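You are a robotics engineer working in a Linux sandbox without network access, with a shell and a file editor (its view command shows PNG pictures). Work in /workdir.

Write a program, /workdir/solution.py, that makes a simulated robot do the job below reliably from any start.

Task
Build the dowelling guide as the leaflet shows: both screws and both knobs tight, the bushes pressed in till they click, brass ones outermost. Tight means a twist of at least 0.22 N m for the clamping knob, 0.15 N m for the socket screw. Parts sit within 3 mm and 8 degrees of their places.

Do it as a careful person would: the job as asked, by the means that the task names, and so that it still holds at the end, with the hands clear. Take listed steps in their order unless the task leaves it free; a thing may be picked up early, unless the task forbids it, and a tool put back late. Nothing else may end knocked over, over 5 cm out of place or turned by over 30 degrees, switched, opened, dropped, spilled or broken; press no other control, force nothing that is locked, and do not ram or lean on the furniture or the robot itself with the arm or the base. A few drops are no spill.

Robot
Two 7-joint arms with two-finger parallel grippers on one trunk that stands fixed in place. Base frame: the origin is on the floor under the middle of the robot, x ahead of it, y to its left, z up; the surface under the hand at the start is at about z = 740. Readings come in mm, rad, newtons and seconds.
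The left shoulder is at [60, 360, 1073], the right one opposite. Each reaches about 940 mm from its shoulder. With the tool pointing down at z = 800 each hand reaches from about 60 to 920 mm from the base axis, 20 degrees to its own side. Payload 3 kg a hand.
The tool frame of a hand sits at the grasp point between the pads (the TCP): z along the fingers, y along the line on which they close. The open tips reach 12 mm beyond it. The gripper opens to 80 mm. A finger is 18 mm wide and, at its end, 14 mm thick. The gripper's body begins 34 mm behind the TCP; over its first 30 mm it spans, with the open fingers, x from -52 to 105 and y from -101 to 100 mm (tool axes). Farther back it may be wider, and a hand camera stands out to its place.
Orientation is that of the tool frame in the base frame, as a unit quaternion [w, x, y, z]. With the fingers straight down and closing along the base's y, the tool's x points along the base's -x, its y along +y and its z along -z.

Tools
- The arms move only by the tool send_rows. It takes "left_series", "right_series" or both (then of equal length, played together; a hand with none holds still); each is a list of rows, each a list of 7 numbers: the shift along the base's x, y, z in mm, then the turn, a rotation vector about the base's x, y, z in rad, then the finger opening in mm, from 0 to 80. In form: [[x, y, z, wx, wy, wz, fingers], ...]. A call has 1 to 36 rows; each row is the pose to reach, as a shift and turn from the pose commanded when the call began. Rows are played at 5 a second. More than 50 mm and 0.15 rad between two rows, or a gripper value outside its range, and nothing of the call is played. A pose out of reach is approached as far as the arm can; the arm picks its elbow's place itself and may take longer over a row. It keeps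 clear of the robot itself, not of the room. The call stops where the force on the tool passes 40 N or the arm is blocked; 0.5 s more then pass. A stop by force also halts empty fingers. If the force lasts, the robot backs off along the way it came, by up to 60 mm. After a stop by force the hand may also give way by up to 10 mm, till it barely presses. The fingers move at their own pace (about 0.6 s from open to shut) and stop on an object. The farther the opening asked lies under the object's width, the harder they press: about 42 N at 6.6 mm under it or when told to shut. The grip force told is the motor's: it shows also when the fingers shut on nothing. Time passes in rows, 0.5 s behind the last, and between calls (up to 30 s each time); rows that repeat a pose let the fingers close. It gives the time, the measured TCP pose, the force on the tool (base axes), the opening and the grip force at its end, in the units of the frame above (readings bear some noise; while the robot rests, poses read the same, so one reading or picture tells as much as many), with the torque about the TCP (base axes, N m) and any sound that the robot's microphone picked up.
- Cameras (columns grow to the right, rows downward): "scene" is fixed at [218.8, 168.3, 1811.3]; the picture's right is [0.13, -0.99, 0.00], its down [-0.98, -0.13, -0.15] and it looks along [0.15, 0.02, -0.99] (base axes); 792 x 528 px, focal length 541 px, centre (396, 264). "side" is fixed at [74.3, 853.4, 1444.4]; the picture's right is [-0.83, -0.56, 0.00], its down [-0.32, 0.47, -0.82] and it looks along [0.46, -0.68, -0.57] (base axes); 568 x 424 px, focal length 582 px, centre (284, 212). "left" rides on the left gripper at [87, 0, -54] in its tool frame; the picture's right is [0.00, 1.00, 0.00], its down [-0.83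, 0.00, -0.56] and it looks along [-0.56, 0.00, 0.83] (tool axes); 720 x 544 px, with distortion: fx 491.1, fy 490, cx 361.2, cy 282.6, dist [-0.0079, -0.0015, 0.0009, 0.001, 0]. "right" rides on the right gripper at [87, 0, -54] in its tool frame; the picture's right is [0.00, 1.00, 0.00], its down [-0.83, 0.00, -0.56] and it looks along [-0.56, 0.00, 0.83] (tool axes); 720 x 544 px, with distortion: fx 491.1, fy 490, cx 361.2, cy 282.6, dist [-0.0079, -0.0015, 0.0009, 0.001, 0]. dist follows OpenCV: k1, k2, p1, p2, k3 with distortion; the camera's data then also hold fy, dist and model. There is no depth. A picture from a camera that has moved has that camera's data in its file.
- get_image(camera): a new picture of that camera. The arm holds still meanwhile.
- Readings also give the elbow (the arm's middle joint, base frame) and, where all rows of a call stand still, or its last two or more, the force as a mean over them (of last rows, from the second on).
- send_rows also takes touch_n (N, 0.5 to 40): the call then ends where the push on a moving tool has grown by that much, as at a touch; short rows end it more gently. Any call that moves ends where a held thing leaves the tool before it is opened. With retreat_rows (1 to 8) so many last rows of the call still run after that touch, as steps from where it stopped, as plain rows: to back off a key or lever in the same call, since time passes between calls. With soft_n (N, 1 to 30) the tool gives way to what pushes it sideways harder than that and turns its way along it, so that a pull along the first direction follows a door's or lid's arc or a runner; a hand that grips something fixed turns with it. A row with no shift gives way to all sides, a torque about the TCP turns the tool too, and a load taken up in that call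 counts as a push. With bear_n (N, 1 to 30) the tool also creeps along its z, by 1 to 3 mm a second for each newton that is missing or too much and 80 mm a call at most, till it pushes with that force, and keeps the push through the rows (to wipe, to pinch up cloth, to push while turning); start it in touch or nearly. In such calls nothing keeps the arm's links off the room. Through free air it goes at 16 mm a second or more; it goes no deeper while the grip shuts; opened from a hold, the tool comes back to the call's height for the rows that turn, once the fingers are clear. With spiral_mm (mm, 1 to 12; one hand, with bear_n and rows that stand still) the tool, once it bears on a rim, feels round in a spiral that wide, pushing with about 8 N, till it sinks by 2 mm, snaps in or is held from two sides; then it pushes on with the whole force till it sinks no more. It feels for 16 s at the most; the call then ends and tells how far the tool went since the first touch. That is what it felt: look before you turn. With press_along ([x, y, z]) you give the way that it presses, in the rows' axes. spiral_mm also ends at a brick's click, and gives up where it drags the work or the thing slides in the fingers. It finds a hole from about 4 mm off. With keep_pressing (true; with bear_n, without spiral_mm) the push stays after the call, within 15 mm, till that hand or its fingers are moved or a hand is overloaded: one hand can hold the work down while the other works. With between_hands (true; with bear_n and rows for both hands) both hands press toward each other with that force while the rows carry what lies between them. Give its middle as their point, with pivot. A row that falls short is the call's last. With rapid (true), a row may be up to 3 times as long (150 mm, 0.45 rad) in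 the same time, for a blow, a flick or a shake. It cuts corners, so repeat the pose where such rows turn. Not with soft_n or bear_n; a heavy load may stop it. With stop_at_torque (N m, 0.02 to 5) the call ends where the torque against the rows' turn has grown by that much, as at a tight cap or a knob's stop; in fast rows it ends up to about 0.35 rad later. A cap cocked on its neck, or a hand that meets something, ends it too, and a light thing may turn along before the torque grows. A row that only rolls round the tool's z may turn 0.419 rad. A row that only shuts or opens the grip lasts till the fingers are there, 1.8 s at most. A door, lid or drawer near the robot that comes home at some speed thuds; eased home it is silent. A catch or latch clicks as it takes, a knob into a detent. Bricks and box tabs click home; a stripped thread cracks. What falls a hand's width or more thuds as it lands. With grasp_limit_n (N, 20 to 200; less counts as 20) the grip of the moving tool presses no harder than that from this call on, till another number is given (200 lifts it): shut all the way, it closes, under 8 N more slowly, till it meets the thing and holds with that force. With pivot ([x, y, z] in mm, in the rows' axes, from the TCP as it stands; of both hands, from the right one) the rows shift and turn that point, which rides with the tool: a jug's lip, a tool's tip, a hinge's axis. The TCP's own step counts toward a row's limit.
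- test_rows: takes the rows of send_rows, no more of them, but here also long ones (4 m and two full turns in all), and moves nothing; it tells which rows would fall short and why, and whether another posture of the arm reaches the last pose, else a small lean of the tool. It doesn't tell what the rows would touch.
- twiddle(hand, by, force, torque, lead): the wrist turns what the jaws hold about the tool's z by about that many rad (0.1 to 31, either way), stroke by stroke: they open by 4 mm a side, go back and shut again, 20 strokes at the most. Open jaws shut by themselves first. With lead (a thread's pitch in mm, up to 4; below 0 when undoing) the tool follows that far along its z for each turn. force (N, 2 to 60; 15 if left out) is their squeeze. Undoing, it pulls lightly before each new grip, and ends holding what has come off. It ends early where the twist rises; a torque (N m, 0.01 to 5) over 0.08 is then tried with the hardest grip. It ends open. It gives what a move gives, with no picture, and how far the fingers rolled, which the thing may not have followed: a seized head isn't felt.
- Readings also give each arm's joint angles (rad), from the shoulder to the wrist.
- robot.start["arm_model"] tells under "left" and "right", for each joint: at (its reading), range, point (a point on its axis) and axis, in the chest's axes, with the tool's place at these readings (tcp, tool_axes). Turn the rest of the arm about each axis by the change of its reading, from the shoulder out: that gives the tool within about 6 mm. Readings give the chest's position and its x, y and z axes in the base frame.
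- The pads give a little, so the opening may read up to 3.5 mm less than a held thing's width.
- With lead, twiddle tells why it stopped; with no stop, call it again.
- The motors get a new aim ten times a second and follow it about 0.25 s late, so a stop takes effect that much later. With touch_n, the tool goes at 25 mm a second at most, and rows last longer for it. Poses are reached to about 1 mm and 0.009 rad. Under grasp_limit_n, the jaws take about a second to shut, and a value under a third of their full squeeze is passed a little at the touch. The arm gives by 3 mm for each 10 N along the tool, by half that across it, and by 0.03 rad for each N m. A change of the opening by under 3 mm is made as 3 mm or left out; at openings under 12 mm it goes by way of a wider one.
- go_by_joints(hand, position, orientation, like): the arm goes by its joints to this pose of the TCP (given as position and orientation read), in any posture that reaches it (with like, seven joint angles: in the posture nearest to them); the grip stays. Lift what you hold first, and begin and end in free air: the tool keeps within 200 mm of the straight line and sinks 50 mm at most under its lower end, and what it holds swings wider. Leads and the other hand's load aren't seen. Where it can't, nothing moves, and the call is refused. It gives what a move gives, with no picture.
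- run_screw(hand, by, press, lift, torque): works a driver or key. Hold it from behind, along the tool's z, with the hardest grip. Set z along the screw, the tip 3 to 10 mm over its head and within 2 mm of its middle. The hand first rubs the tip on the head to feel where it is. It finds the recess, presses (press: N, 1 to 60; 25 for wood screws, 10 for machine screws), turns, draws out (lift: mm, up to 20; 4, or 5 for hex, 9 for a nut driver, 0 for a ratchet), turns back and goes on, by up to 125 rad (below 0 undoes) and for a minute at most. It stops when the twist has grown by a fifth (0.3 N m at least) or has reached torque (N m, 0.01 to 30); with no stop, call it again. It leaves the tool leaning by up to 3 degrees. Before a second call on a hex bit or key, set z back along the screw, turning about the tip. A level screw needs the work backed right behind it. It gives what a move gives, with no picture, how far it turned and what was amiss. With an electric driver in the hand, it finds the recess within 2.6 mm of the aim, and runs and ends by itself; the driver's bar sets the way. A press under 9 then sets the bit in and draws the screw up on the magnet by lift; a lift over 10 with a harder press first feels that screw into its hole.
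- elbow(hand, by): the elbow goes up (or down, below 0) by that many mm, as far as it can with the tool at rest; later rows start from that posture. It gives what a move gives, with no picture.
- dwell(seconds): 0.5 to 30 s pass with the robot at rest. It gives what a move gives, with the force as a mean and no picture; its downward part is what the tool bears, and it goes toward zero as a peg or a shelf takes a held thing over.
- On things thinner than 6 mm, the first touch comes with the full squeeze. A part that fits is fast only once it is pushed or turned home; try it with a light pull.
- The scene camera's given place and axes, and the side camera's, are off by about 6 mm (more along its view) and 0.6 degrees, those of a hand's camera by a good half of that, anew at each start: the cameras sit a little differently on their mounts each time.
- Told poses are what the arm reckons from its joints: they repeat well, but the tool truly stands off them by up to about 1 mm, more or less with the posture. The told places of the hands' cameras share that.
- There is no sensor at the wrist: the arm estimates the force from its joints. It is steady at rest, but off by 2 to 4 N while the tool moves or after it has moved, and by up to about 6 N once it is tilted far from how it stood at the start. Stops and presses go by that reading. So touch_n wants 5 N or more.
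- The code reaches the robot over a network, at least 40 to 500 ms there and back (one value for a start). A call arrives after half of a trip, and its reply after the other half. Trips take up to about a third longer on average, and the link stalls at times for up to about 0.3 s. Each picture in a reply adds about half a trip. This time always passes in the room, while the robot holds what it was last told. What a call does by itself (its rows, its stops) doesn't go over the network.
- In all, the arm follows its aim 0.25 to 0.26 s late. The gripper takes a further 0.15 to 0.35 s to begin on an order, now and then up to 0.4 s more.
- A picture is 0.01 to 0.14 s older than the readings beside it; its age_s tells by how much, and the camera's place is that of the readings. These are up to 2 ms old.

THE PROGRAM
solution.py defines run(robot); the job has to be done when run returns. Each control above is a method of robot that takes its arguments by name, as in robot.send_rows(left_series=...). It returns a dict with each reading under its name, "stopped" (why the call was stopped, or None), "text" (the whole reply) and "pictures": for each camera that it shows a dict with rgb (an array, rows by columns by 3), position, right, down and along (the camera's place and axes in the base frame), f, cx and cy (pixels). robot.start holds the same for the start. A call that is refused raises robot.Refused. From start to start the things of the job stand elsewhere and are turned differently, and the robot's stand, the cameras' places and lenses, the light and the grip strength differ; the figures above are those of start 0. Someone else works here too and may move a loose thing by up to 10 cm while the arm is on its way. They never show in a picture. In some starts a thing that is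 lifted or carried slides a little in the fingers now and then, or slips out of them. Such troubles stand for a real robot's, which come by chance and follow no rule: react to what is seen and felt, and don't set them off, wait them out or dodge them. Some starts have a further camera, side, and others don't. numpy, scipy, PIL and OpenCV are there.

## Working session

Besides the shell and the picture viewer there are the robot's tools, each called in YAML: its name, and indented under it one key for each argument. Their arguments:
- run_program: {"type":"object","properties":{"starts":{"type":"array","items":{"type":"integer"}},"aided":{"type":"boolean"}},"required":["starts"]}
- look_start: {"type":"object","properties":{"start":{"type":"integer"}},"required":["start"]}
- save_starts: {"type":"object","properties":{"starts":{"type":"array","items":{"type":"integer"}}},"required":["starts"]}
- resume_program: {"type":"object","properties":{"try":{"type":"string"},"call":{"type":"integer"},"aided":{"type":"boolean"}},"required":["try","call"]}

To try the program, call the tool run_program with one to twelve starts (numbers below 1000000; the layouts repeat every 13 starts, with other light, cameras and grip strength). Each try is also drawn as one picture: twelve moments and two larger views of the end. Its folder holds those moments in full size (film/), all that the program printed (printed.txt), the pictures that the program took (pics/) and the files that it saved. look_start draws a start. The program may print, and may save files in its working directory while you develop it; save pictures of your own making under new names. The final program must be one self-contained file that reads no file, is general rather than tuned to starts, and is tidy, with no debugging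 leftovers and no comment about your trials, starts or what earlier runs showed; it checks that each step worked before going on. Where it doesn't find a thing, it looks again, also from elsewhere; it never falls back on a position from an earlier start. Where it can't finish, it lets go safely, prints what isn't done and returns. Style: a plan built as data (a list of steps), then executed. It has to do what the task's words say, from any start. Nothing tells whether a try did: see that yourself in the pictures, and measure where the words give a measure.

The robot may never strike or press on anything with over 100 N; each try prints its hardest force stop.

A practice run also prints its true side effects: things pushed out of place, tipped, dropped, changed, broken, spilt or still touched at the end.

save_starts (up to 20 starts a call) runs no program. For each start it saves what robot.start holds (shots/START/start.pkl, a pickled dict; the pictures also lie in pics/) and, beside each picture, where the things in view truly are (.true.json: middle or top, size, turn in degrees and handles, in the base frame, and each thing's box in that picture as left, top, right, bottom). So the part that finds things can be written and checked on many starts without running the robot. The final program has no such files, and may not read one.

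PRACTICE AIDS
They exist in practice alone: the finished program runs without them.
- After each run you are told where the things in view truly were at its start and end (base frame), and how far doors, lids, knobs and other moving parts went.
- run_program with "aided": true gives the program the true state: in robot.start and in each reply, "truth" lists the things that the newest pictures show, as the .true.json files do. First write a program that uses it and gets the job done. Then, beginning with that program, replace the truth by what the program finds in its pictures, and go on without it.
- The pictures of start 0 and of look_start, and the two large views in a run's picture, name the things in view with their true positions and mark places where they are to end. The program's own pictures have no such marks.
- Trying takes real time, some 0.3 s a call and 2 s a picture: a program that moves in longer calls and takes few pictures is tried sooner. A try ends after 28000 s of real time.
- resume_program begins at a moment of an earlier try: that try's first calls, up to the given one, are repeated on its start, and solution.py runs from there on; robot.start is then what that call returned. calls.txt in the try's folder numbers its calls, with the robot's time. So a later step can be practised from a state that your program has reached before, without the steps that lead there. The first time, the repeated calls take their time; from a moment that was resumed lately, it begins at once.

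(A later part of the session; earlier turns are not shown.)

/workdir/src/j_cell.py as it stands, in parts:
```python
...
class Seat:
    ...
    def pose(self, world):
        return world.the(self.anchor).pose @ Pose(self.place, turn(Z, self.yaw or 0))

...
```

run_program:
  starts: [39,41,42,43,44,46,47,48,50,51]
  aided: true

```text
start 39: the program ran to its end; ended at 1241 s after 673 calls; force stops 0; side effects: dowel knob2 is still touched; picture: runs/026_start39/film.png
truly, at the start (base frame, mm): dowelling guide base middle [481.0, 115.0, 788.0], turned -90.0 degrees; aluminium stop bar middle [576.0, 126.0, 761.0], turned -86.0 degrees; blue guide plate middle [382.0, 115.0, 757.0], turned -90.0 degrees; spacer block middle [345.0, 270.0, 763.0], turned -128.0 degrees; wide washer middle [492.0, 300.0, 767.0], turned -90.0 degrees; spacer block middle [620.0, -22.0, 754.0], turned 90.0 degrees; wide washer middle [548.0, 300.0, 767.0], turned -90.0 degrees; clamping knob middle [423.0, 313.0, 765.0], turned 9.0 degrees; socket screw middle [627.0, 123.0, 746.0], turned 168.0 degrees; clamping knob middle [286.0, 197.0, 765.0], turned -164.0 degrees; socket screw middle [332.0, -100.0, 757.0], turned -105.0 degrees; brass bush middle [265.0, 75.0, 753.0], turned -3.0 degrees; steel bush middle [263.0, -12.0, 753.0], turned 12.0 degrees; steel bush middle [530.0, 249.0, 762.0], turned 71.0 degrees; brass bush middle [324.0, -6.0, 762.0], turned -56.0 degrees; t-handle hex key middle [582.0, -75.0, 810.0], turned -90.0 degrees
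truly, at the end (base frame, mm): dowelling guide base middle [442.0, -469.0, 920.0], turned 28.0 degrees; aluminium stop bar middle [441.0, -442.0, 912.0], turned 28.0 degrees; blue guide plate middle [430.0, -489.0, 931.0], turned 28.0 degrees; spacer block middle [405.0, -509.0, 850.0], turned -81.0 degrees; wide washer middle [386.0, -511.0, 860.0], turned -60.0 degrees; spacer block middle [483.0, -468.0, 997.0], turned 99.0 degrees; wide washer middle [464.0, -469.0, 1008.0], turned -77.0 degrees; clamping knob middle [374.0, -511.0, 867.0], turned 88.0 degrees; socket screw middle [461.0, -431.0, 952.0], turned 14.0 degrees; clamping knob middle [450.0, -470.0, 1016.0], turned 2.0 degrees; socket screw middle [419.0, -453.0, 873.0], turned 69.0 degrees; brass bush middle [265.0, 75.0, 753.0], turned -3.0 degrees; steel bush middle [263.0, -12.0, 753.0], turned 12.0 degrees; steel bush middle [530.0, 249.0, 762.0], turned 71.0 degrees; brass bush middle [324.0, -6.0, 762.0], turned -56.0 degrees; pale filler stick middle [366.0, 457.0, 765.0], turned 90.0 degrees
solution.py:1856: RuntimeWarning: divide by zero encountered in divide
  shares = np.minimum(np.arange(1, count + 2) / count, 1)
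tighten a knob: send_rows was refused: row 1 steps farther than a row can; nothing moved
tighten a knob: go_by_joints was refused: it found no way there; nothing moved
tighten a knob: go_by_joints was refused: it found no way there; nothing moved
tighten a knob: go_by_joints was refused: it found no way there; nothing moved
tighten a knob: go_by_joints was refused: it found no way there; nothing moved
last step 17 calls 668 sim 1240.0 real 2379 cpu 156

start 41: the program ran to its end; ended at 768 s after 414 calls; force stops 0; side effects: dowel washer1 is still touched; picture: runs/026_start41/film.png
truly, at the start (base frame, mm): dowelling guide base middle [581.0, -85.0, 788.0], turned -90.0 degrees; aluminium stop bar middle [675.0, -85.0, 761.0], turned -90.0 degrees; blue guide plate middle [482.0, -85.0, 757.0], turned -90.0 degrees; spacer block middle [717.0, 129.0, 758.0], turned -151.0 degrees; wide washer middle [592.0, 100.0, 767.0], turned -90.0 degrees; spacer block middle [359.0, -296.0, 754.0], turned 177.0 degrees; wide washer middle [648.0, 100.0, 767.0], turned -90.0 degrees; clamping knob middle [471.0, 154.0, 765.0], turned -150.0 degrees; socket screw middle [489.0, -217.0, 757.0], turned -173.0 degrees; clamping knob middle [340.0, -142.0, 759.0], turned -93.0 degrees; socket screw middle [567.0, 62.0, 757.0], turned 61.0 degrees; brass bush middle [496.0, 82.0, 762.0], turned 37.0 degrees; steel bush middle [425.0, 87.0, 762.0], turned -16.0 degrees; steel bush middle [435.0, -195.0, 762.0], turned 89.0 degrees; brass bush middle [603.0, 50.0, 762.0], turned -112.0 degrees; t-handle hex key middle [682.0, -275.0, 810.0], turned -90.0 degrees
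truly, at the end (base frame, mm): dowelling guide base middle [581.0, -83.0, 788.0], turned -90.0 degrees; aluminium stop bar middle [608.0, -83.0, 784.0], turned -90.0 degrees; blue guide plate middle [561.0, -83.0, 805.0], turned -90.0 degrees; spacer block middle [560.0, 4.0, 789.0], turned -89.0 degrees; wide washer middle [562.0, 3.0, 859.0], turned 121.0 degrees; spacer block middle [561.0, -169.0, 789.0], turned -90.0 degrees; wide washer middle [648.0, 100.0, 767.0], turned -90.0 degrees; clamping knob middle [471.0, 154.0, 765.0], turned -150.0 degrees; socket screw middle [609.0, -129.0, 785.0], turned -110.0 degrees; clamping knob middle [340.0, -142.0, 759.0], turned -93.0 degrees; socket screw middle [608.0, -37.0, 785.0], turned -95.0 degrees; brass bush middle [496.0, 82.0, 762.0], turned 37.0 degrees; steel bush middle [425.0, 87.0, 762.0], turned -16.0 degrees; steel bush middle [435.0, -195.0, 762.0], turned 89.0 degrees; brass bush middle [603.0, 50.0, 762.0], turned -112.0 degrees; parts board middle [540.0, -85.0, 747.0], turned -90.0 degrees
put a washer on its stud: the washer does not sit in the fingers as it should
put a washer on its stud: there is no room to lay the washer down
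put a washer on its stud: there is no room to lay the washer down
put a washer on its stud: there is no room to lay the washer down
put a washer on its stud: there is no room to lay the washer down
last step 12 calls 414 sim 768.0 real 1094 cpu 96

start 42: the program ran to its end; ended at 1562 s after 843 calls; force stops 0; side effects: dowel knob1 is still touched; picture: runs/026_start42/film.png
truly, at the start (base frame, mm): dowelling guide base middle [481.0, 115.0, 788.0], turned -90.0 degrees; aluminium stop bar middle [575.0, 115.0, 761.0], turned -90.0 degrees; blue guide plate middle [382.0, 115.0, 757.0], turned -90.0 degrees; spacer block middle [269.0, 324.0, 761.0], turned 65.0 degrees; wide washer middle [492.0, 300.0, 767.0], turned -90.0 degrees; spacer block middle [310.0, -50.0, 763.0], turned -85.0 degrees; wide washer middle [548.0, 300.0, 767.0], turned -90.0 degrees; clamping knob middle [365.0, 260.0, 765.0], turned 93.0 degrees; socket screw middle [643.0, 145.0, 745.0], turned 52.0 degrees; clamping knob middle [646.0, -1.0, 755.0], turned -103.0 degrees; socket screw middle [262.0, 143.0, 748.0], turned -55.0 degrees; brass bush middle [581.0, 230.0, 762.0], turned -57.0 degrees; steel bush middle [265.0, -58.0, 753.0], turned 126.0 degrees; steel bush middle [239.0, 10.0, 750.0], turned 15.0 degrees; brass bush middle [263.0, 184.0, 753.0], turned -29.0 degrees; washer rest middle [520.0, 300.0, 759.0], turned 0.0 degrees
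truly, at the end (base frame, mm): dowelling guide base middle [481.0, 114.0, 788.0], turned -91.0 degrees; aluminium stop bar middle [509.0, 114.0, 784.0], turned -91.0 degrees; blue guide plate middle [462.0, 115.0, 805.0], turned -91.0 degrees; spacer block middle [463.0, 200.0, 789.0], turned -1.0 degrees; wide washer middle [463.0, 200.0, 811.0], turned 172.0 degrees; spacer block middle [460.0, 29.0, 789.0], turned 0.0 degrees; wide washer middle [460.0, 29.0, 811.0], turned -173.0 degrees; clamping knob middle [463.0, 201.0, 826.0], turned 159.0 degrees; socket screw middle [509.0, 68.0, 785.0], turned 159.0 degrees; clamping knob middle [646.0, -1.0, 755.0], turned -103.0 degrees; socket screw middle [510.0, 160.0, 785.0], turned 70.0 degrees; brass bush middle [581.0, 230.0, 762.0], turned -57.0 degrees; steel bush middle [265.0, -58.0, 753.0], turned 126.0 degrees; steel bush middle [239.0, 10.0, 750.0], turned 15.0 degrees; brass bush middle [263.0, 184.0, 753.0], turned -29.0 degrees; parts board middle [440.0, 115.0, 747.0], turned -90.0 degrees
find the base and the parts: the left camera's views of the plate do not agree
lay the stop bar in the recess: the stop bar does not sit in its place
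lay the stop bar in the recess: the stop bar does not sit in its place
set a socket screw in the bar: the socket screw slipped out of the right hand
solution.py:1856: RuntimeWarning: divide by zero encountered in divide
  shares = np.minimum(np.arange(1, count + 2) / count, 1)
tighten a knob: send_rows was refused: row 1 steps farther than a row can; nothing moved
last step 15 calls 842 sim 1561.4 real 1869 cpu 147

start 43: the simulator could not run this start; take another

start 44: the program ran to its end; ended at 1402 s after 709 calls; force stops 4, the hardest at 51 N; side effects: care cloth was pushed out of place; dowel knob1 is still touched; picture: runs/026_start44/film.png
truly, at the start (base frame, mm): dowelling guide base middle [531.0, 65.0, 788.0], turned -90.0 degrees; aluminium stop bar middle [643.0, 112.0, 761.0], turned -71.0 degrees; blue guide plate middle [432.0, 65.0, 757.0], turned -90.0 degrees; spacer block middle [313.0, 188.0, 758.0], turned 134.0 degrees; wide washer middle [542.0, 250.0, 767.0], turned -90.0 degrees; spacer block middle [299.0, 126.0, 753.0], turned 14.0 degrees; wide washer middle [598.0, 250.0, 767.0], turned -90.0 degrees; clamping knob middle [415.0, 299.0, 765.0], turned 45.0 degrees; socket screw middle [460.0, -170.0, 757.0], turned -179.0 degrees; clamping knob middle [447.0, -92.0, 765.0], turned 100.0 degrees; socket screw middle [611.0, -44.0, 757.0], turned -11.0 degrees; brass bush middle [284.0, 60.0, 750.0], turned -109.0 degrees; steel bush middle [338.0, -18.0, 762.0], turned 13.0 degrees; steel bush middle [460.0, 199.0, 762.0], turned 98.0 degrees; brass bush middle [673.0, 2.0, 753.0], turned -97.0 degrees; t-handle hex key middle [632.0, -125.0, 810.0], turned -90.0 degrees
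truly, at the end (base frame, mm): dowelling guide base middle [460.0, 147.0, 864.0], turned 7.0 degrees; aluminium stop bar middle [452.0, 173.0, 861.0], turned 7.0 degrees; blue guide plate middle [479.0, 130.0, 873.0], turned 7.0 degrees; spacer block middle [424.0, 122.0, 941.0], turned 10.0 degrees; wide washer middle [443.0, 127.0, 951.0], turned -85.0 degrees; spacer block middle [506.0, 132.0, 790.0], turned 5.0 degrees; wide washer middle [525.0, 136.0, 800.0], turned -59.0 degrees; clamping knob middle [456.0, 129.0, 959.0], turned 118.0 degrees; socket screw middle [474.0, 176.0, 821.0], turned -26.0 degrees; clamping knob middle [447.0, -92.0, 765.0], turned 100.0 degrees; socket screw middle [431.0, 171.0, 902.0], turned 172.0 degrees; brass bush middle [284.0, 60.0, 750.0], turned -109.0 degrees; steel bush middle [338.0, -18.0, 762.0], turned 13.0 degrees; steel bush middle [442.0, 229.0, 761.0], turned 112.0 degrees; brass bush middle [673.0, 2.0, 753.0], turned -97.0 degrees; parts board middle [490.0, 65.0, 747.0], turned -90.0 degrees
solution.py:1856: RuntimeWarning: divide by zero encountered in divide
  shares = np.minimum(np.arange(1, count + 2) / count, 1)
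tighten a knob: send_rows was refused: row 1 steps farther than a row can; nothing moved
tighten a knob: the left hand did not get to its place: stopped in row 7 (left hand): the force on the tool passed its limit at 51 N (the readings are from after the stop); the commanded pose is now the measured one
tighten a knob: the left hand did not get to its place: stopped in row 7 (left hand): the force on the tool passed its limit at 44 N (the readings are from after the stop); the commanded pose is now the measured one
tighten a knob: the left hand did not get to its place: stopped in row 4 (left hand): the force on the tool passed its limit at 40 N (the readings are from after the stop); the commanded pose is now the measured one
tighten a knob: the left hand did not get to its place: stopped in row 5 (left hand): the force on the tool passed its limit at 50 N (the readings are from after the stop); the commanded pose is now the measured one
last step 15 calls 708 sim 1402.0 real 3008 cpu 283

start 46: the program did not end by itself; ended at 84 s after 57 calls; force stops 0; side effects: none; picture: runs/026_start46/film.png
truly, at the start (base frame, mm): dowelling guide base middle [531.0, 65.0, 788.0], turned -90.0 degrees; aluminium stop bar middle [625.0, 65.0, 761.0], turned -90.0 degrees; blue guide plate middle [432.0, 65.0, 757.0], turned -90.0 degrees; spacer block middle [350.0, 266.0, 763.0], turned 83.0 degrees; wide washer middle [542.0, 250.0, 767.0], turned -90.0 degrees; spacer block middle [365.0, -3.0, 763.0], turned 12.0 degrees; wide washer middle [598.0, 250.0, 767.0], turned -90.0 degrees; clamping knob middle [409.0, 287.0, 765.0], turned -46.0 degrees; socket screw middle [604.0, -47.0, 757.0], turned 45.0 degrees; clamping knob middle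 [438.0, -84.0, 765.0], turned 44.0 degrees; socket screw middle [671.0, 62.0, 746.0], turned -77.0 degrees; brass bush middle [419.0, -170.0, 762.0], turned 133.0 degrees; steel bush middle [501.0, 205.0, 762.0], turned -67.0 degrees; steel bush middle [330.0, 95.0, 762.0], turned 5.0 degrees; brass bush middle [427.0, 198.0, 762.0], turned -94.0 degrees; duster middle [584.0, 428.0, 752.0], its own corners [[463.0, 531.0, 741.0], [512.0, 311.0, 746.0], [683.0, 361.0, 742.0], [676.0, 530.0, 742.0]], 51% lying open
truly, at the end (base frame, mm): dowelling guide base middle [531.0, 65.0, 788.0], turned -90.0 degrees; aluminium stop bar middle [625.0, 65.0, 761.0], turned -90.0 degrees; blue guide plate middle [432.0, 65.0, 757.0], turned -90.0 degrees; spacer block middle [350.0, 266.0, 763.0], turned 83.0 degrees; wide washer middle [542.0, 250.0, 767.0], turned -90.0 degrees; spacer block middle [365.0, -3.0, 763.0], turned 12.0 degrees; wide washer middle [598.0, 250.0, 767.0], turned -90.0 degrees; clamping knob middle [409.0, 287.0, 765.0], turned -46.0 degrees; socket screw middle [604.0, -47.0, 757.0], turned 45.0 degrees; clamping knob middle [438.0, -84.0, 765.0], turned 44.0 degrees; socket screw middle [671.0, 62.0, 746.0], turned -77.0 degrees; brass bush middle [419.0, -170.0, 762.0], turned 133.0 degrees; steel bush middle [501.0, 205.0, 762.0], turned -67.0 degrees; steel bush middle [330.0, 95.0, 762.0], turned 5.0 degrees; brass bush middle [427.0, 198.0, 762.0], turned -94.0 degrees; dark filler stick middle [416.0, 357.0, 765.0], turned 90.0 degrees

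start 47: the program ran to its end; ended at 2200 s after 1179 calls; force stops 0; side effects: care oil tipped; care pale tipped; care dark tipped; dowel knob2 on the floor; dowel bush3 on the floor; dowel bush4 on the floor; picture: runs/026_start47/film.png
truly, at the start (base frame, mm): dowelling guide base middle [581.0, -85.0, 788.0], turned -90.0 degrees; aluminium stop bar middle [700.0, -84.0, 761.0], turned -96.0 degrees; blue guide plate middle [482.0, -85.0, 757.0], turned -90.0 degrees; spacer block middle [507.0, 56.0, 763.0], turned 14.0 degrees; wide washer middle [592.0, 100.0, 767.0], turned -90.0 degrees; spacer block middle [410.0, -176.0, 763.0], turned -175.0 degrees; wide washer middle [648.0, 100.0, 767.0], turned -90.0 degrees; clamping knob middle [530.0, 117.0, 765.0], turned -89.0 degrees; socket screw middle [651.0, 47.0, 757.0], turned 24.0 degrees; clamping knob middle [411.0, -45.0, 765.0], turned -76.0 degrees; socket screw middle [452.0, -293.0, 757.0], turned 98.0 degrees; brass bush middle [428.0, 123.0, 762.0], turned -27.0 degrees; steel bush middle [655.0, -63.0, 762.0], turned -103.0 degrees; steel bush middle [384.0, -302.0, 762.0], turned 133.0 degrees; brass bush middle [361.0, -145.0, 753.0], turned -83.0 degrees; duster middle [634.0, 278.0, 752.0], its own corners [[513.0, 381.0, 741.0], [562.0, 161.0, 746.0], [733.0, 211.0, 742.0], [726.0, 380.0, 742.0]], 51% lying open
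truly, at the end (base frame, mm): dowelling guide base middle [631.0, 326.0, 777.0], turned 152.0 degrees; aluminium stop bar middle [618.0, 302.0, 773.0], turned 152.0 degrees; blue guide plate middle [641.0, 344.0, 794.0], turned 152.0 degrees; spacer block middle [717.0, 303.0, 778.0], turned -118.0 degrees; wide washer middle [717.0, 304.0, 800.0], turned -19.0 degrees; spacer block middle [564.0, 384.0, 778.0], turned 59.0 degrees; wide washer middle [565.0, 385.0, 800.0], turned 60.0 degrees; clamping knob middle [716.0, 304.0, 816.0], turned -104.0 degrees; socket screw middle [659.0, 280.0, 774.0], turned 115.0 degrees; clamping knob middle [764.0, -102.0, 19.0], turned 15.0 degrees; socket screw middle [577.0, 323.0, 774.0], turned 158.0 degrees; brass bush middle [359.0, 224.0, 749.0], turned -29.0 degrees; steel bush middle [655.0, -63.0, 762.0], turned -103.0 degrees; steel bush middle [774.0, 238.0, 9.0], turned -154.0 degrees; brass bush middle [182.0, -201.0, 9.0], turned 53.0 degrees; washer rest middle [624.0, 94.0, 759.0], turned 0.0 degrees
tighten a knob: send_rows was refused: row 1 steps farther than a row can; nothing moved
tighten a knob: the left hand did not get to its place: it stays off its aim
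tighten a knob: the left hand did not get to its place: stopped in row 10 (left hand): the held thing left the tool; the commanded pose is now the measured one
last step 15 calls 1178 sim 2199.9 real 4000 cpu 522

start 48: the program ran to its end; ended at 1433 s after 713 calls; force stops 0; side effects: care cork tipped; care pale tipped; care dark tipped; care cork on the floor; care pale was pushed out of place; care dark was pushed out of place; picture: runs/026_start48/film.png
truly, at the start (base frame, mm): dowelling guide base middle [581.0, -35.0, 788.0], turned -90.0 degrees; aluminium stop bar middle [675.0, -35.0, 761.0], turned -90.0 degrees; blue guide plate middle [482.0, -35.0, 757.0], turned -90.0 degrees; spacer block middle [418.0, 78.0, 763.0], turned 122.0 degrees; wide washer middle [592.0, 150.0, 767.0], turned -90.0 degrees; spacer block middle [409.0, -234.0, 763.0], turned -174.0 degrees; wide washer middle [648.0, 150.0, 767.0], turned -90.0 degrees; clamping knob middle [519.0, 116.0, 765.0], turned -163.0 degrees; socket screw middle [594.0, -271.0, 757.0], turned -124.0 degrees; clamping knob middle [411.0, -8.0, 765.0], turned -41.0 degrees; socket screw middle [481.0, -243.0, 757.0], turned 33.0 degrees; brass bush middle [697.0, 63.0, 762.0], turned -21.0 degrees; steel bush middle [647.0, 101.0, 762.0], turned 150.0 degrees; steel bush middle [436.0, -169.0, 762.0], turned -126.0 degrees; brass bush middle [763.0, -91.0, 750.0], turned 158.0 degrees; pale filler stick middle [466.0, 307.0, 765.0], turned 90.0 degrees
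truly, at the end (base frame, mm): dowelling guide base middle [583.0, 188.0, 807.0], turned 127.0 degrees; aluminium stop bar middle [564.0, 172.0, 793.0], turned 127.0 degrees; blue guide plate middle [591.0, 197.0, 830.0], turned 127.0 degrees; spacer block middle [648.0, 131.0, 824.0], turned -52.0 degrees; wide washer middle [640.0, 128.0, 844.0], turned -14.0 degrees; spacer block middle [545.0, 268.0, 806.0], turned 40.0 degrees; wide washer middle [537.0, 265.0, 826.0], turned 63.0 degrees; clamping knob middle [635.0, 125.0, 859.0], turned 91.0 degrees; socket screw middle [591.0, 135.0, 799.0], turned -85.0 degrees; clamping knob middle [411.0, -8.0, 765.0], turned -42.0 degrees; socket screw middle [536.0, 208.0, 789.0], turned 109.0 degrees; brass bush middle [697.0, 63.0, 762.0], turned -21.0 degrees; steel bush middle [656.0, 79.0, 762.0], turned 147.0 degrees; steel bush middle [436.0, -169.0, 762.0], turned -127.0 degrees; brass bush middle [763.0, -91.0, 750.0], turned 158.0 degrees; washer rest middle [617.0, 101.0, 759.0], turned 18.0 degrees
tighten a knob: send_rows was refused: row 1 steps farther than a row can; nothing moved
tighten a knob: the left hand did not get to its place: it stays off its aim
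tighten a knob: the left hand did not get to its place: it stays off its aim
tighten a knob: the left hand did not get to its place: it stays off its aim
tighten a knob: the left hand did not get to its place: it stays off its aim
last step 15 calls 712 sim 1432.4 real 3144 cpu 191

start 50: the program ran to its end; ended at 985 s after 549 calls; force stops 0; side effects: dowel washer1 is still touched; picture: runs/026_start50/film.png
truly, at the start (base frame, mm): dowelling guide base middle [481.0, 65.0, 788.0], turned -90.0 degrees; aluminium stop bar middle [590.0, 47.0, 761.0], turned 70.0 degrees; blue guide plate middle [382.0, 65.0, 757.0], turned -90.0 degrees; spacer block middle [252.0, 50.0, 754.0], turned -141.0 degrees; wide washer middle [492.0, 250.0, 767.0], turned -90.0 degrees; spacer block middle [261.0, -65.0, 758.0], turned -62.0 degrees; wide washer middle [548.0, 250.0, 767.0], turned -90.0 degrees; clamping knob middle [346.0, 297.0, 765.0], turned 134.0 degrees; socket screw middle [565.0, -55.0, 757.0], turned -51.0 degrees; clamping knob middle [305.0, -157.0, 765.0], turned -31.0 degrees; socket screw middle [250.0, -125.0, 747.0], turned 148.0 degrees; brass bush middle [569.0, 207.0, 762.0], turned 21.0 degrees; steel bush middle [513.0, 202.0, 762.0], turned 28.0 degrees; steel bush middle [383.0, -115.0, 762.0], turned -98.0 degrees; brass bush middle [262.0, 327.0, 749.0], turned 7.0 degrees; t-handle hex key middle [582.0, -125.0, 810.0], turned -90.0 degrees
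truly, at the end (base frame, mm): dowelling guide base middle [483.0, 69.0, 788.0], turned -92.0 degrees; aluminium stop bar middle [511.0, 68.0, 784.0], turned 88.0 degrees; blue guide plate middle [463.0, 70.0, 805.0], turned -92.0 degrees; spacer block middle [466.0, 156.0, 789.0], turned -2.0 degrees; wide washer middle [467.0, 156.0, 860.0], turned 161.0 degrees; spacer block middle [461.0, -16.0, 789.0], turned -92.0 degrees; wide washer middle [548.0, 250.0, 767.0], turned -90.0 degrees; clamping knob middle [346.0, 297.0, 765.0], turned 134.0 degrees; socket screw middle [513.0, 114.0, 785.0], turned -113.0 degrees; clamping knob middle [305.0, -157.0, 765.0], turned -31.0 degrees; socket screw middle [510.0, 22.0, 785.0], turned -118.0 degrees; brass bush middle [569.0, 207.0, 762.0], turned 21.0 degrees; steel bush middle [513.0, 202.0, 762.0], turned 28.0 degrees; steel bush middle [383.0, -115.0, 762.0], turned -98.0 degrees; brass bush middle [262.0, 327.0, 749.0], turned 7.0 degrees; parts board middle [440.0, 65.0, 747.0], turned -90.0 degrees
lay the stop bar in the recess: the stop bar does not sit in its place
lay the stop bar in the recess: the stop bar does not sit in its place
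put a washer on its stud: the washer does not sit in the fingers as it should
put a washer on its stud: there is no room to lay the washer down
put a washer on its stud: there is no room to lay the washer down
last step 12 calls 549 sim 984.3 real 1322 cpu 90

start 51: the program ran to its end; ended at 1148 s after 577 calls; force stops 3, the hardest at 55 N; side effects: bed post1 on the floor; care caddy was pushed out of place; bed slat5 was pushed out of place; bed post1 was pushed out of place; bed crest was pushed out of place; dowel knob1 is still touched; picture: runs/026_start51/film.png
truly, at the start (base frame, mm): dowelling guide base middle [581.0, -85.0, 788.0], turned -90.0 degrees; aluminium stop bar middle [675.0, -85.0, 761.0], turned -90.0 degrees; blue guide plate middle [482.0, -85.0, 757.0], turned -90.0 degrees; spacer block middle [384.0, 49.0, 763.0], turned 113.0 degrees; wide washer middle [592.0, 100.0, 767.0], turned -90.0 degrees; spacer block middle [408.0, -279.0, 763.0], turned -110.0 degrees; wide washer middle [648.0, 100.0, 767.0], turned -90.0 degrees; clamping knob middle [475.0, 157.0, 765.0], turned -124.0 degrees; socket screw middle [370.0, -161.0, 753.0], turned 165.0 degrees; clamping knob middle [492.0, -303.0, 765.0], turned -86.0 degrees; socket screw middle [436.0, -141.0, 757.0], turned -131.0 degrees; brass bush middle [392.0, -88.0, 762.0], turned 0.0 degrees; steel bush middle [674.0, -183.0, 762.0], turned -124.0 degrees; steel bush middle [356.0, -281.0, 753.0], turned -103.0 degrees; brass bush middle [430.0, 30.0, 762.0], turned -21.0 degrees; t-handle hex key middle [682.0, -275.0, 810.0], turned -90.0 degrees
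truly, at the end (base frame, mm): dowelling guide base middle [451.0, -467.0, 937.0], turned -17.0 degrees; aluminium stop bar middle [451.0, -440.0, 930.0], turned -17.0 degrees; blue guide plate middle [463.0, -487.0, 949.0], turned -17.0 degrees; spacer block middle [401.0, -472.0, 1009.0], turned 163.0 degrees; wide washer middle [419.0, -471.0, 1021.0], turned -154.0 degrees; spacer block middle [500.0, -502.0, 871.0], turned -17.0 degrees; wide washer middle [518.0, -502.0, 884.0], turned -83.0 degrees; clamping knob middle [430.0, -472.0, 1031.0], turned -71.0 degrees; socket screw middle [478.0, -448.0, 894.0], turned 108.0 degrees; clamping knob middle [485.0, -302.0, 765.0], turned -74.0 degrees; socket screw middle [425.0, -432.0, 968.0], turned 24.0 degrees; brass bush middle [392.0, -88.0, 762.0], turned 0.0 degrees; steel bush middle [674.0, -183.0, 762.0], turned -124.0 degrees; steel bush middle [356.0, -281.0, 753.0], turned -103.0 degrees; brass bush middle [430.0, 30.0, 762.0], turned -21.0 degrees; caddy middle [527.0, -566.0, 755.0], turned -98.0 degrees
put a spacer on its stud: the spacer slipped out of the right hand
solution.py:1856: RuntimeWarning: divide by zero encountered in divide
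  shares = np.minimum(np.arange(1, count + 2) / count, 1)
tighten a knob: send_rows was refused: row 1 steps farther than a row can; nothing moved
tighten a knob: the right hand did not get to its place: stopped in row 12 (right hand): the force on the tool passed its limit at 43 N (the readings are from after the stop); the commanded pose is now the measured one
tighten a knob: go_by_joints was refused: it found no way there; nothing moved
tighten a knob: go_by_joints was refused: it found no way there; nothing moved
last step 15 calls 574 sim 1146.7 real 1858 cpu 155
```

```bash
cd /workdir; cat runs/026_start46/printed.txt | tail -5; tail -3 runs/026_start46/trace.txt | cut -c1-200; cat > scratch/f.sh <<'EOF'
#!/bin/bash
sed -E "s/\[\"stopped in row ([0-9]+) \([a-z]+ hand\): the force on the tool changed by as much.*/TOUCH row \1/; s/ send / /; s/ moved \[0\. 0\. 0\.\]//; s/ +cpu 0\.[0-9]$//; s/\{'touch_n': ([0-9]+)\}/t\1/; s/'stop_at_torque'/sat/; s/ \((left|right) hand\): the torque grew.*/ TORQUE/; s/; the commanded pose.*//; s/socket screw/screw/; s/\{'bear_n': 10, 'spiral.*-1\]\}/SPIRAL/" | cut -c1-${1:-190}
EOF
chmod +x scratch/f.sh; grep -B14 -m1 "PRINT lay the stop bar" runs/026_start50/trace.txt | scratch/f.sh;  grep -B12 -m1 "PRINT lay the stop bar" runs/026_start42/trace.txt | grep -E "^(refit|inspect)" | scratch/f.sh; for s in 41 50; do grep -B9 -m1 "PRINT put a washer" runs/026_start$s/trace.txt | grep -v "^   #.*send" | scratch/f.sh; done
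```

```text
   #55 pic 26 left photograph
   #56 83.1 send l 3  p[427.3, 236.2, 1020.2] F[-0.6, 0.9, 0.6] T0.18 w19.8 
   #57 pic 27 left photograph
   #76 129.4 l 1  p[506.4, 63.9, 797.6] F[1.4, -2.0, 0.7] T0.05 w34.9 
   #77 131.1 l 5  p[505.6, 63.3, 839.7] F[-0.7, -2.3, -0.6] T0.13 w34.9 
   #78 132.2 l 2  p[506.4, 63.5, 842.4] F[0.7, -2.1, -2.1] T0.07 w34.9 
   #79 pic 33 left confirm
refit True base [475.8  65.4 788. ] yaw -0.2 tilt 0.0 err[-5.2  0.4 -0. ] yaw -90.0 tilt 0 moved [-1.9  0.3 -0. ] [0.78, 0.78]
refit True stop bar [509.1  64.5 784. ] yaw -0.2 tilt 0.0 err[ 1.1 -0.5 -1. ] yaw 90.0 tilt 9 moved [ 5.3 -0.8  0. ] [0.34, 0.9]
   #81 134.3 l 3  p[506.3, 63.6, 868.1] F[0.9, -1.2, 0.3] T0.12 w34.9 
   #82 138.2 l 16  p[513.3, 66.1, 896.9] F[0.6, -1.4, -1.0] T-0.03 w29.9 
   #83 pic 34 left inspect
   #85 142.4 l 15  p[510.8, 60.0, 896.7] F[-0.7, -2.4, -1.1] T0.1 w29.9 
   #86 pic 35 left inspect
   #88 146.6 l 15  p[505.3, 64.4, 897.4] F[-0.9, -1.2, 0.9] T0.12 w29.9 
   #89 pic 36 left inspect
inspect True stop bar [508.1  64.6 785. ] yaw -0.2 tilt 7.1 err[ 0.1 -0.4  0. ] yaw 90.0 tilt 9 moved [-1.   0.1  1. ] [1.13, 0.62]
PRINT lay the stop bar in the recess: the stop bar does not sit in its place
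refit False base [476.9 115.4 788. ] yaw 0.6 tilt 0.0 err[-4.1  0.4 -0. ] yaw -90.0 tilt 0 [0.38, 0.54]
refit True stop bar [507.8 115.  784. ] yaw -179.3 tilt 0.0 err[ 0.8  0.  -2. ] yaw -89.0 tilt 9 moved [ 2.9 -0.6 -0. ] [0.86]
inspect True stop bar [506.8 114.7 784.4] yaw -179.4 tilt 8.0 err[-0.2 -0.3 -1.6] yaw -89.0 tilt 9 moved [-1.1 -0.4  0.4] [1.05, 0.48]
   #411 pic 97 left pick
refit_load washer [592.  101.1 817.4] yaw -0.2 tilt 7.7 err[-0.   1.1  0.4] yaw -90.0 tilt 0 grasp [2.6 0.2 8.2] rot 6.9  [0.74, 0.69, 0.68, 0.24]
plan_put cost 3.2 left p[558.3   1.6 825.8] lean 7 yaw -150 held[ 3.6 -0.2  8.8] psi 7 w 23 o 35
plan_put cost 3.2 left p[558.3   1.6 825.8] lean 7 yaw -150 held[ 3.6 -0.2  8.8] psi 7 w 23 o 35
   #414 pic 98 left aim_at
refit_load RAISED [0.33, 0.26, 0.3, 0.08]
PRINT put a washer on its stud: the washer does not sit in the fingers as it should
   #546 pic 148 left pick
refit_load washer [491.9 250.8 816.6] yaw 2.2 tilt 7.2 err[-0.1 -0.2  0.6] yaw -90.0 tilt 0 grasp [-3.9 -0.1  7.5] rot 21.1  [0.83]
plan_put cost 6.3 left p[467.4 156.4 826.4] lean 21 yaw -107 held[-0.9  0.1  9.4] psi 21 w 23 o 35
plan_put cost 6.3 left p[467.4 156.4 826.4] lean 21 yaw -107 held[-0.9  0.1  9.4] psi 21 w 23 o 35
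   #549 pic 149 left aim_at
refit_load RAISED [0.31, 0.29, 0.33, 0.3]
PRINT put a washer on its stud: the washer does not sit in the fingers as it should
```

```bash
cd /workdir; cat scratch/sh.py | head -30; sed -n '/^STEP 1 /,/#76 /p' runs/026_start50/trace.txt | grep -E "^(refit|plan)|aim_at" | scratch/f.sh; python3 scratch/sh.py 026_start50:31:base 026_start50:32:base 026_start50:148:washer 026_start50:149:washer 026_start41:97:washer 026_start41:98:washer
```

```text
# usage: sh.py run:pic[:kind] ...  overlay of the held (or named) thing as known when the picture was taken
exec(open('/workdir/scratch/v2.py').read())
ims=[]; LL={}
for arg in sys.argv[1:]:
    run,k,*kind=arg.split(':'); L=LL.setdefault(run,None) or load(run); LL[run]=L; l=L[int(k)]; v=mkview(l)
    if kind and kind[0]=='all':
        im=v.rgb.copy()
        for n,p,R,s,h in l['world']:
            for q in outline(KN[n].shape,Pose(p,R),v)[1]: cv2.circle(im,(int(round(q[0]*16)),int(round(q[1]*16))),10,(0,255,0),-1,cv2.LINE_AA,4)
        ims.append(im); continue
    c=[(n,Pose(p,R)) for n,p,R,s,h in l['world'] if (kind[0] in n if kind else h)]
    n,pose=min(c,key=lambda c:np.linalg.norm(c[1].p-v.tool.p))
    mid=pose(KN[n].shape.middle); r=int(1.5*KN[n].shape.radius*v.focal[0]/v.depth(mid)); q=v.project(mid).astype(int)
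    pad=np.pad(v.rgb,((r,r),(r,r),(0,0))); q=np.clip(q,0,(v.width,v.height)); S=400/(2*r)
    im=cv2.resize(pad[q[1]:q[1]+2*r,q[0]:q[0]+2*r],(400,400),interpolation=cv2.INTER_CUBIC)
    im=(255*(im/255.)**0.7).astype(np.uint8)
    for u in (outline(KN[n].shape,pose,v)[1]-q+r+0.5)*S-0.5: cv2.circle(im,(int(round(u[0]*16)),int(round(u[1]*16))),14,(0,255,0),-1,cv2.LINE_AA,4)
    cv2.putText(im,arg[-12:],(4,14),0,0.5,(255,0,0)); ims.append(im)
save('o',ims,cols=2 if ims[0].shape[0]>400 else min(4,len(ims)))
plan_pick cost 6.6 left p[589.6  44.5 769.7] lean 0 yaw -110 held[ 0.  -2.5 17.7] psi 0 w 22 o 34
refit True stop bar [590.5  47.3 761. ] yaw -19.8 tilt 0.0 err[ 0.5  0.3 -0. ] yaw 70.0 tilt 0 moved [ 0.1  0.5 -0. ] [1.24]
refit_load stop bar [590.2  46.6 806.7] yaw -20.0 tilt 1.5 err[ 0.2 -0.4 -1.3] yaw 70.0 tilt 0 grasp [ 2.  -0.1 12.3] rot 1.5  [1.09]
plan_put cost 1.4 left p[509.4  63.1 797.3] lean 2 yaw -90 held[ 0.2 -1.7 21.3] psi 2 w 23 o 35
plan_put cost 1.4 left p[509.4  63.1 797.3] lean 2 yaw -90 held[ 0.2 -1.7 21.3] psi 2 w 23 o 35
   #68 pic 30 left aim_at
refit_load stop bar [509.5  64.8 862.1] yaw 0.1 tilt 0.5 err[-0.5 -0.2 -1.9] yaw 90.0 tilt 1 grasp [ 1.6  0.2 12.9] rot 1.9  [1.07]
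refit True base [481.4  65.5 788. ] yaw 0.3 tilt 0.0 err[ 0.4  0.5 -0. ] yaw -90.0 tilt 0 moved [ 0.2  0.9 -0. ] [0.68, 0.67]
   #70 pic 31 left aim_at
refit_load stop bar [509.6  65.8 791.5] yaw 0.2 tilt 0.2 err[ 0.6 -0.2 -1.5] yaw 90.0 tilt 2 grasp [ 1.7  0.2 12.5] rot 1.5  [1.15]
refit True base [478.4  64.1 788. ] yaw 0.6 tilt 0.0 err[-2.6 -0.9 -0. ] yaw -90.0 tilt 0 moved [-3.  -1.5 -0. ] [0.76, 1.01]
   #72 pic 32 left aim_at
refit_load stop bar [506.2  64.7 792.1] yaw 0.6 tilt 0.3 err[ 0.2 -0.3 -1.9] yaw 91.0 tilt 2 grasp [ 1.8  0.2 12.8] rot 1.4  [1.15]
refit True base [477.7  65.2 788. ] yaw 0.1 tilt 0.0 err[-3.3  0.2 -0. ] yaw -90.0 tilt 0 moved [-0.7  1.1  0. ] [0.69, 0.69]
```

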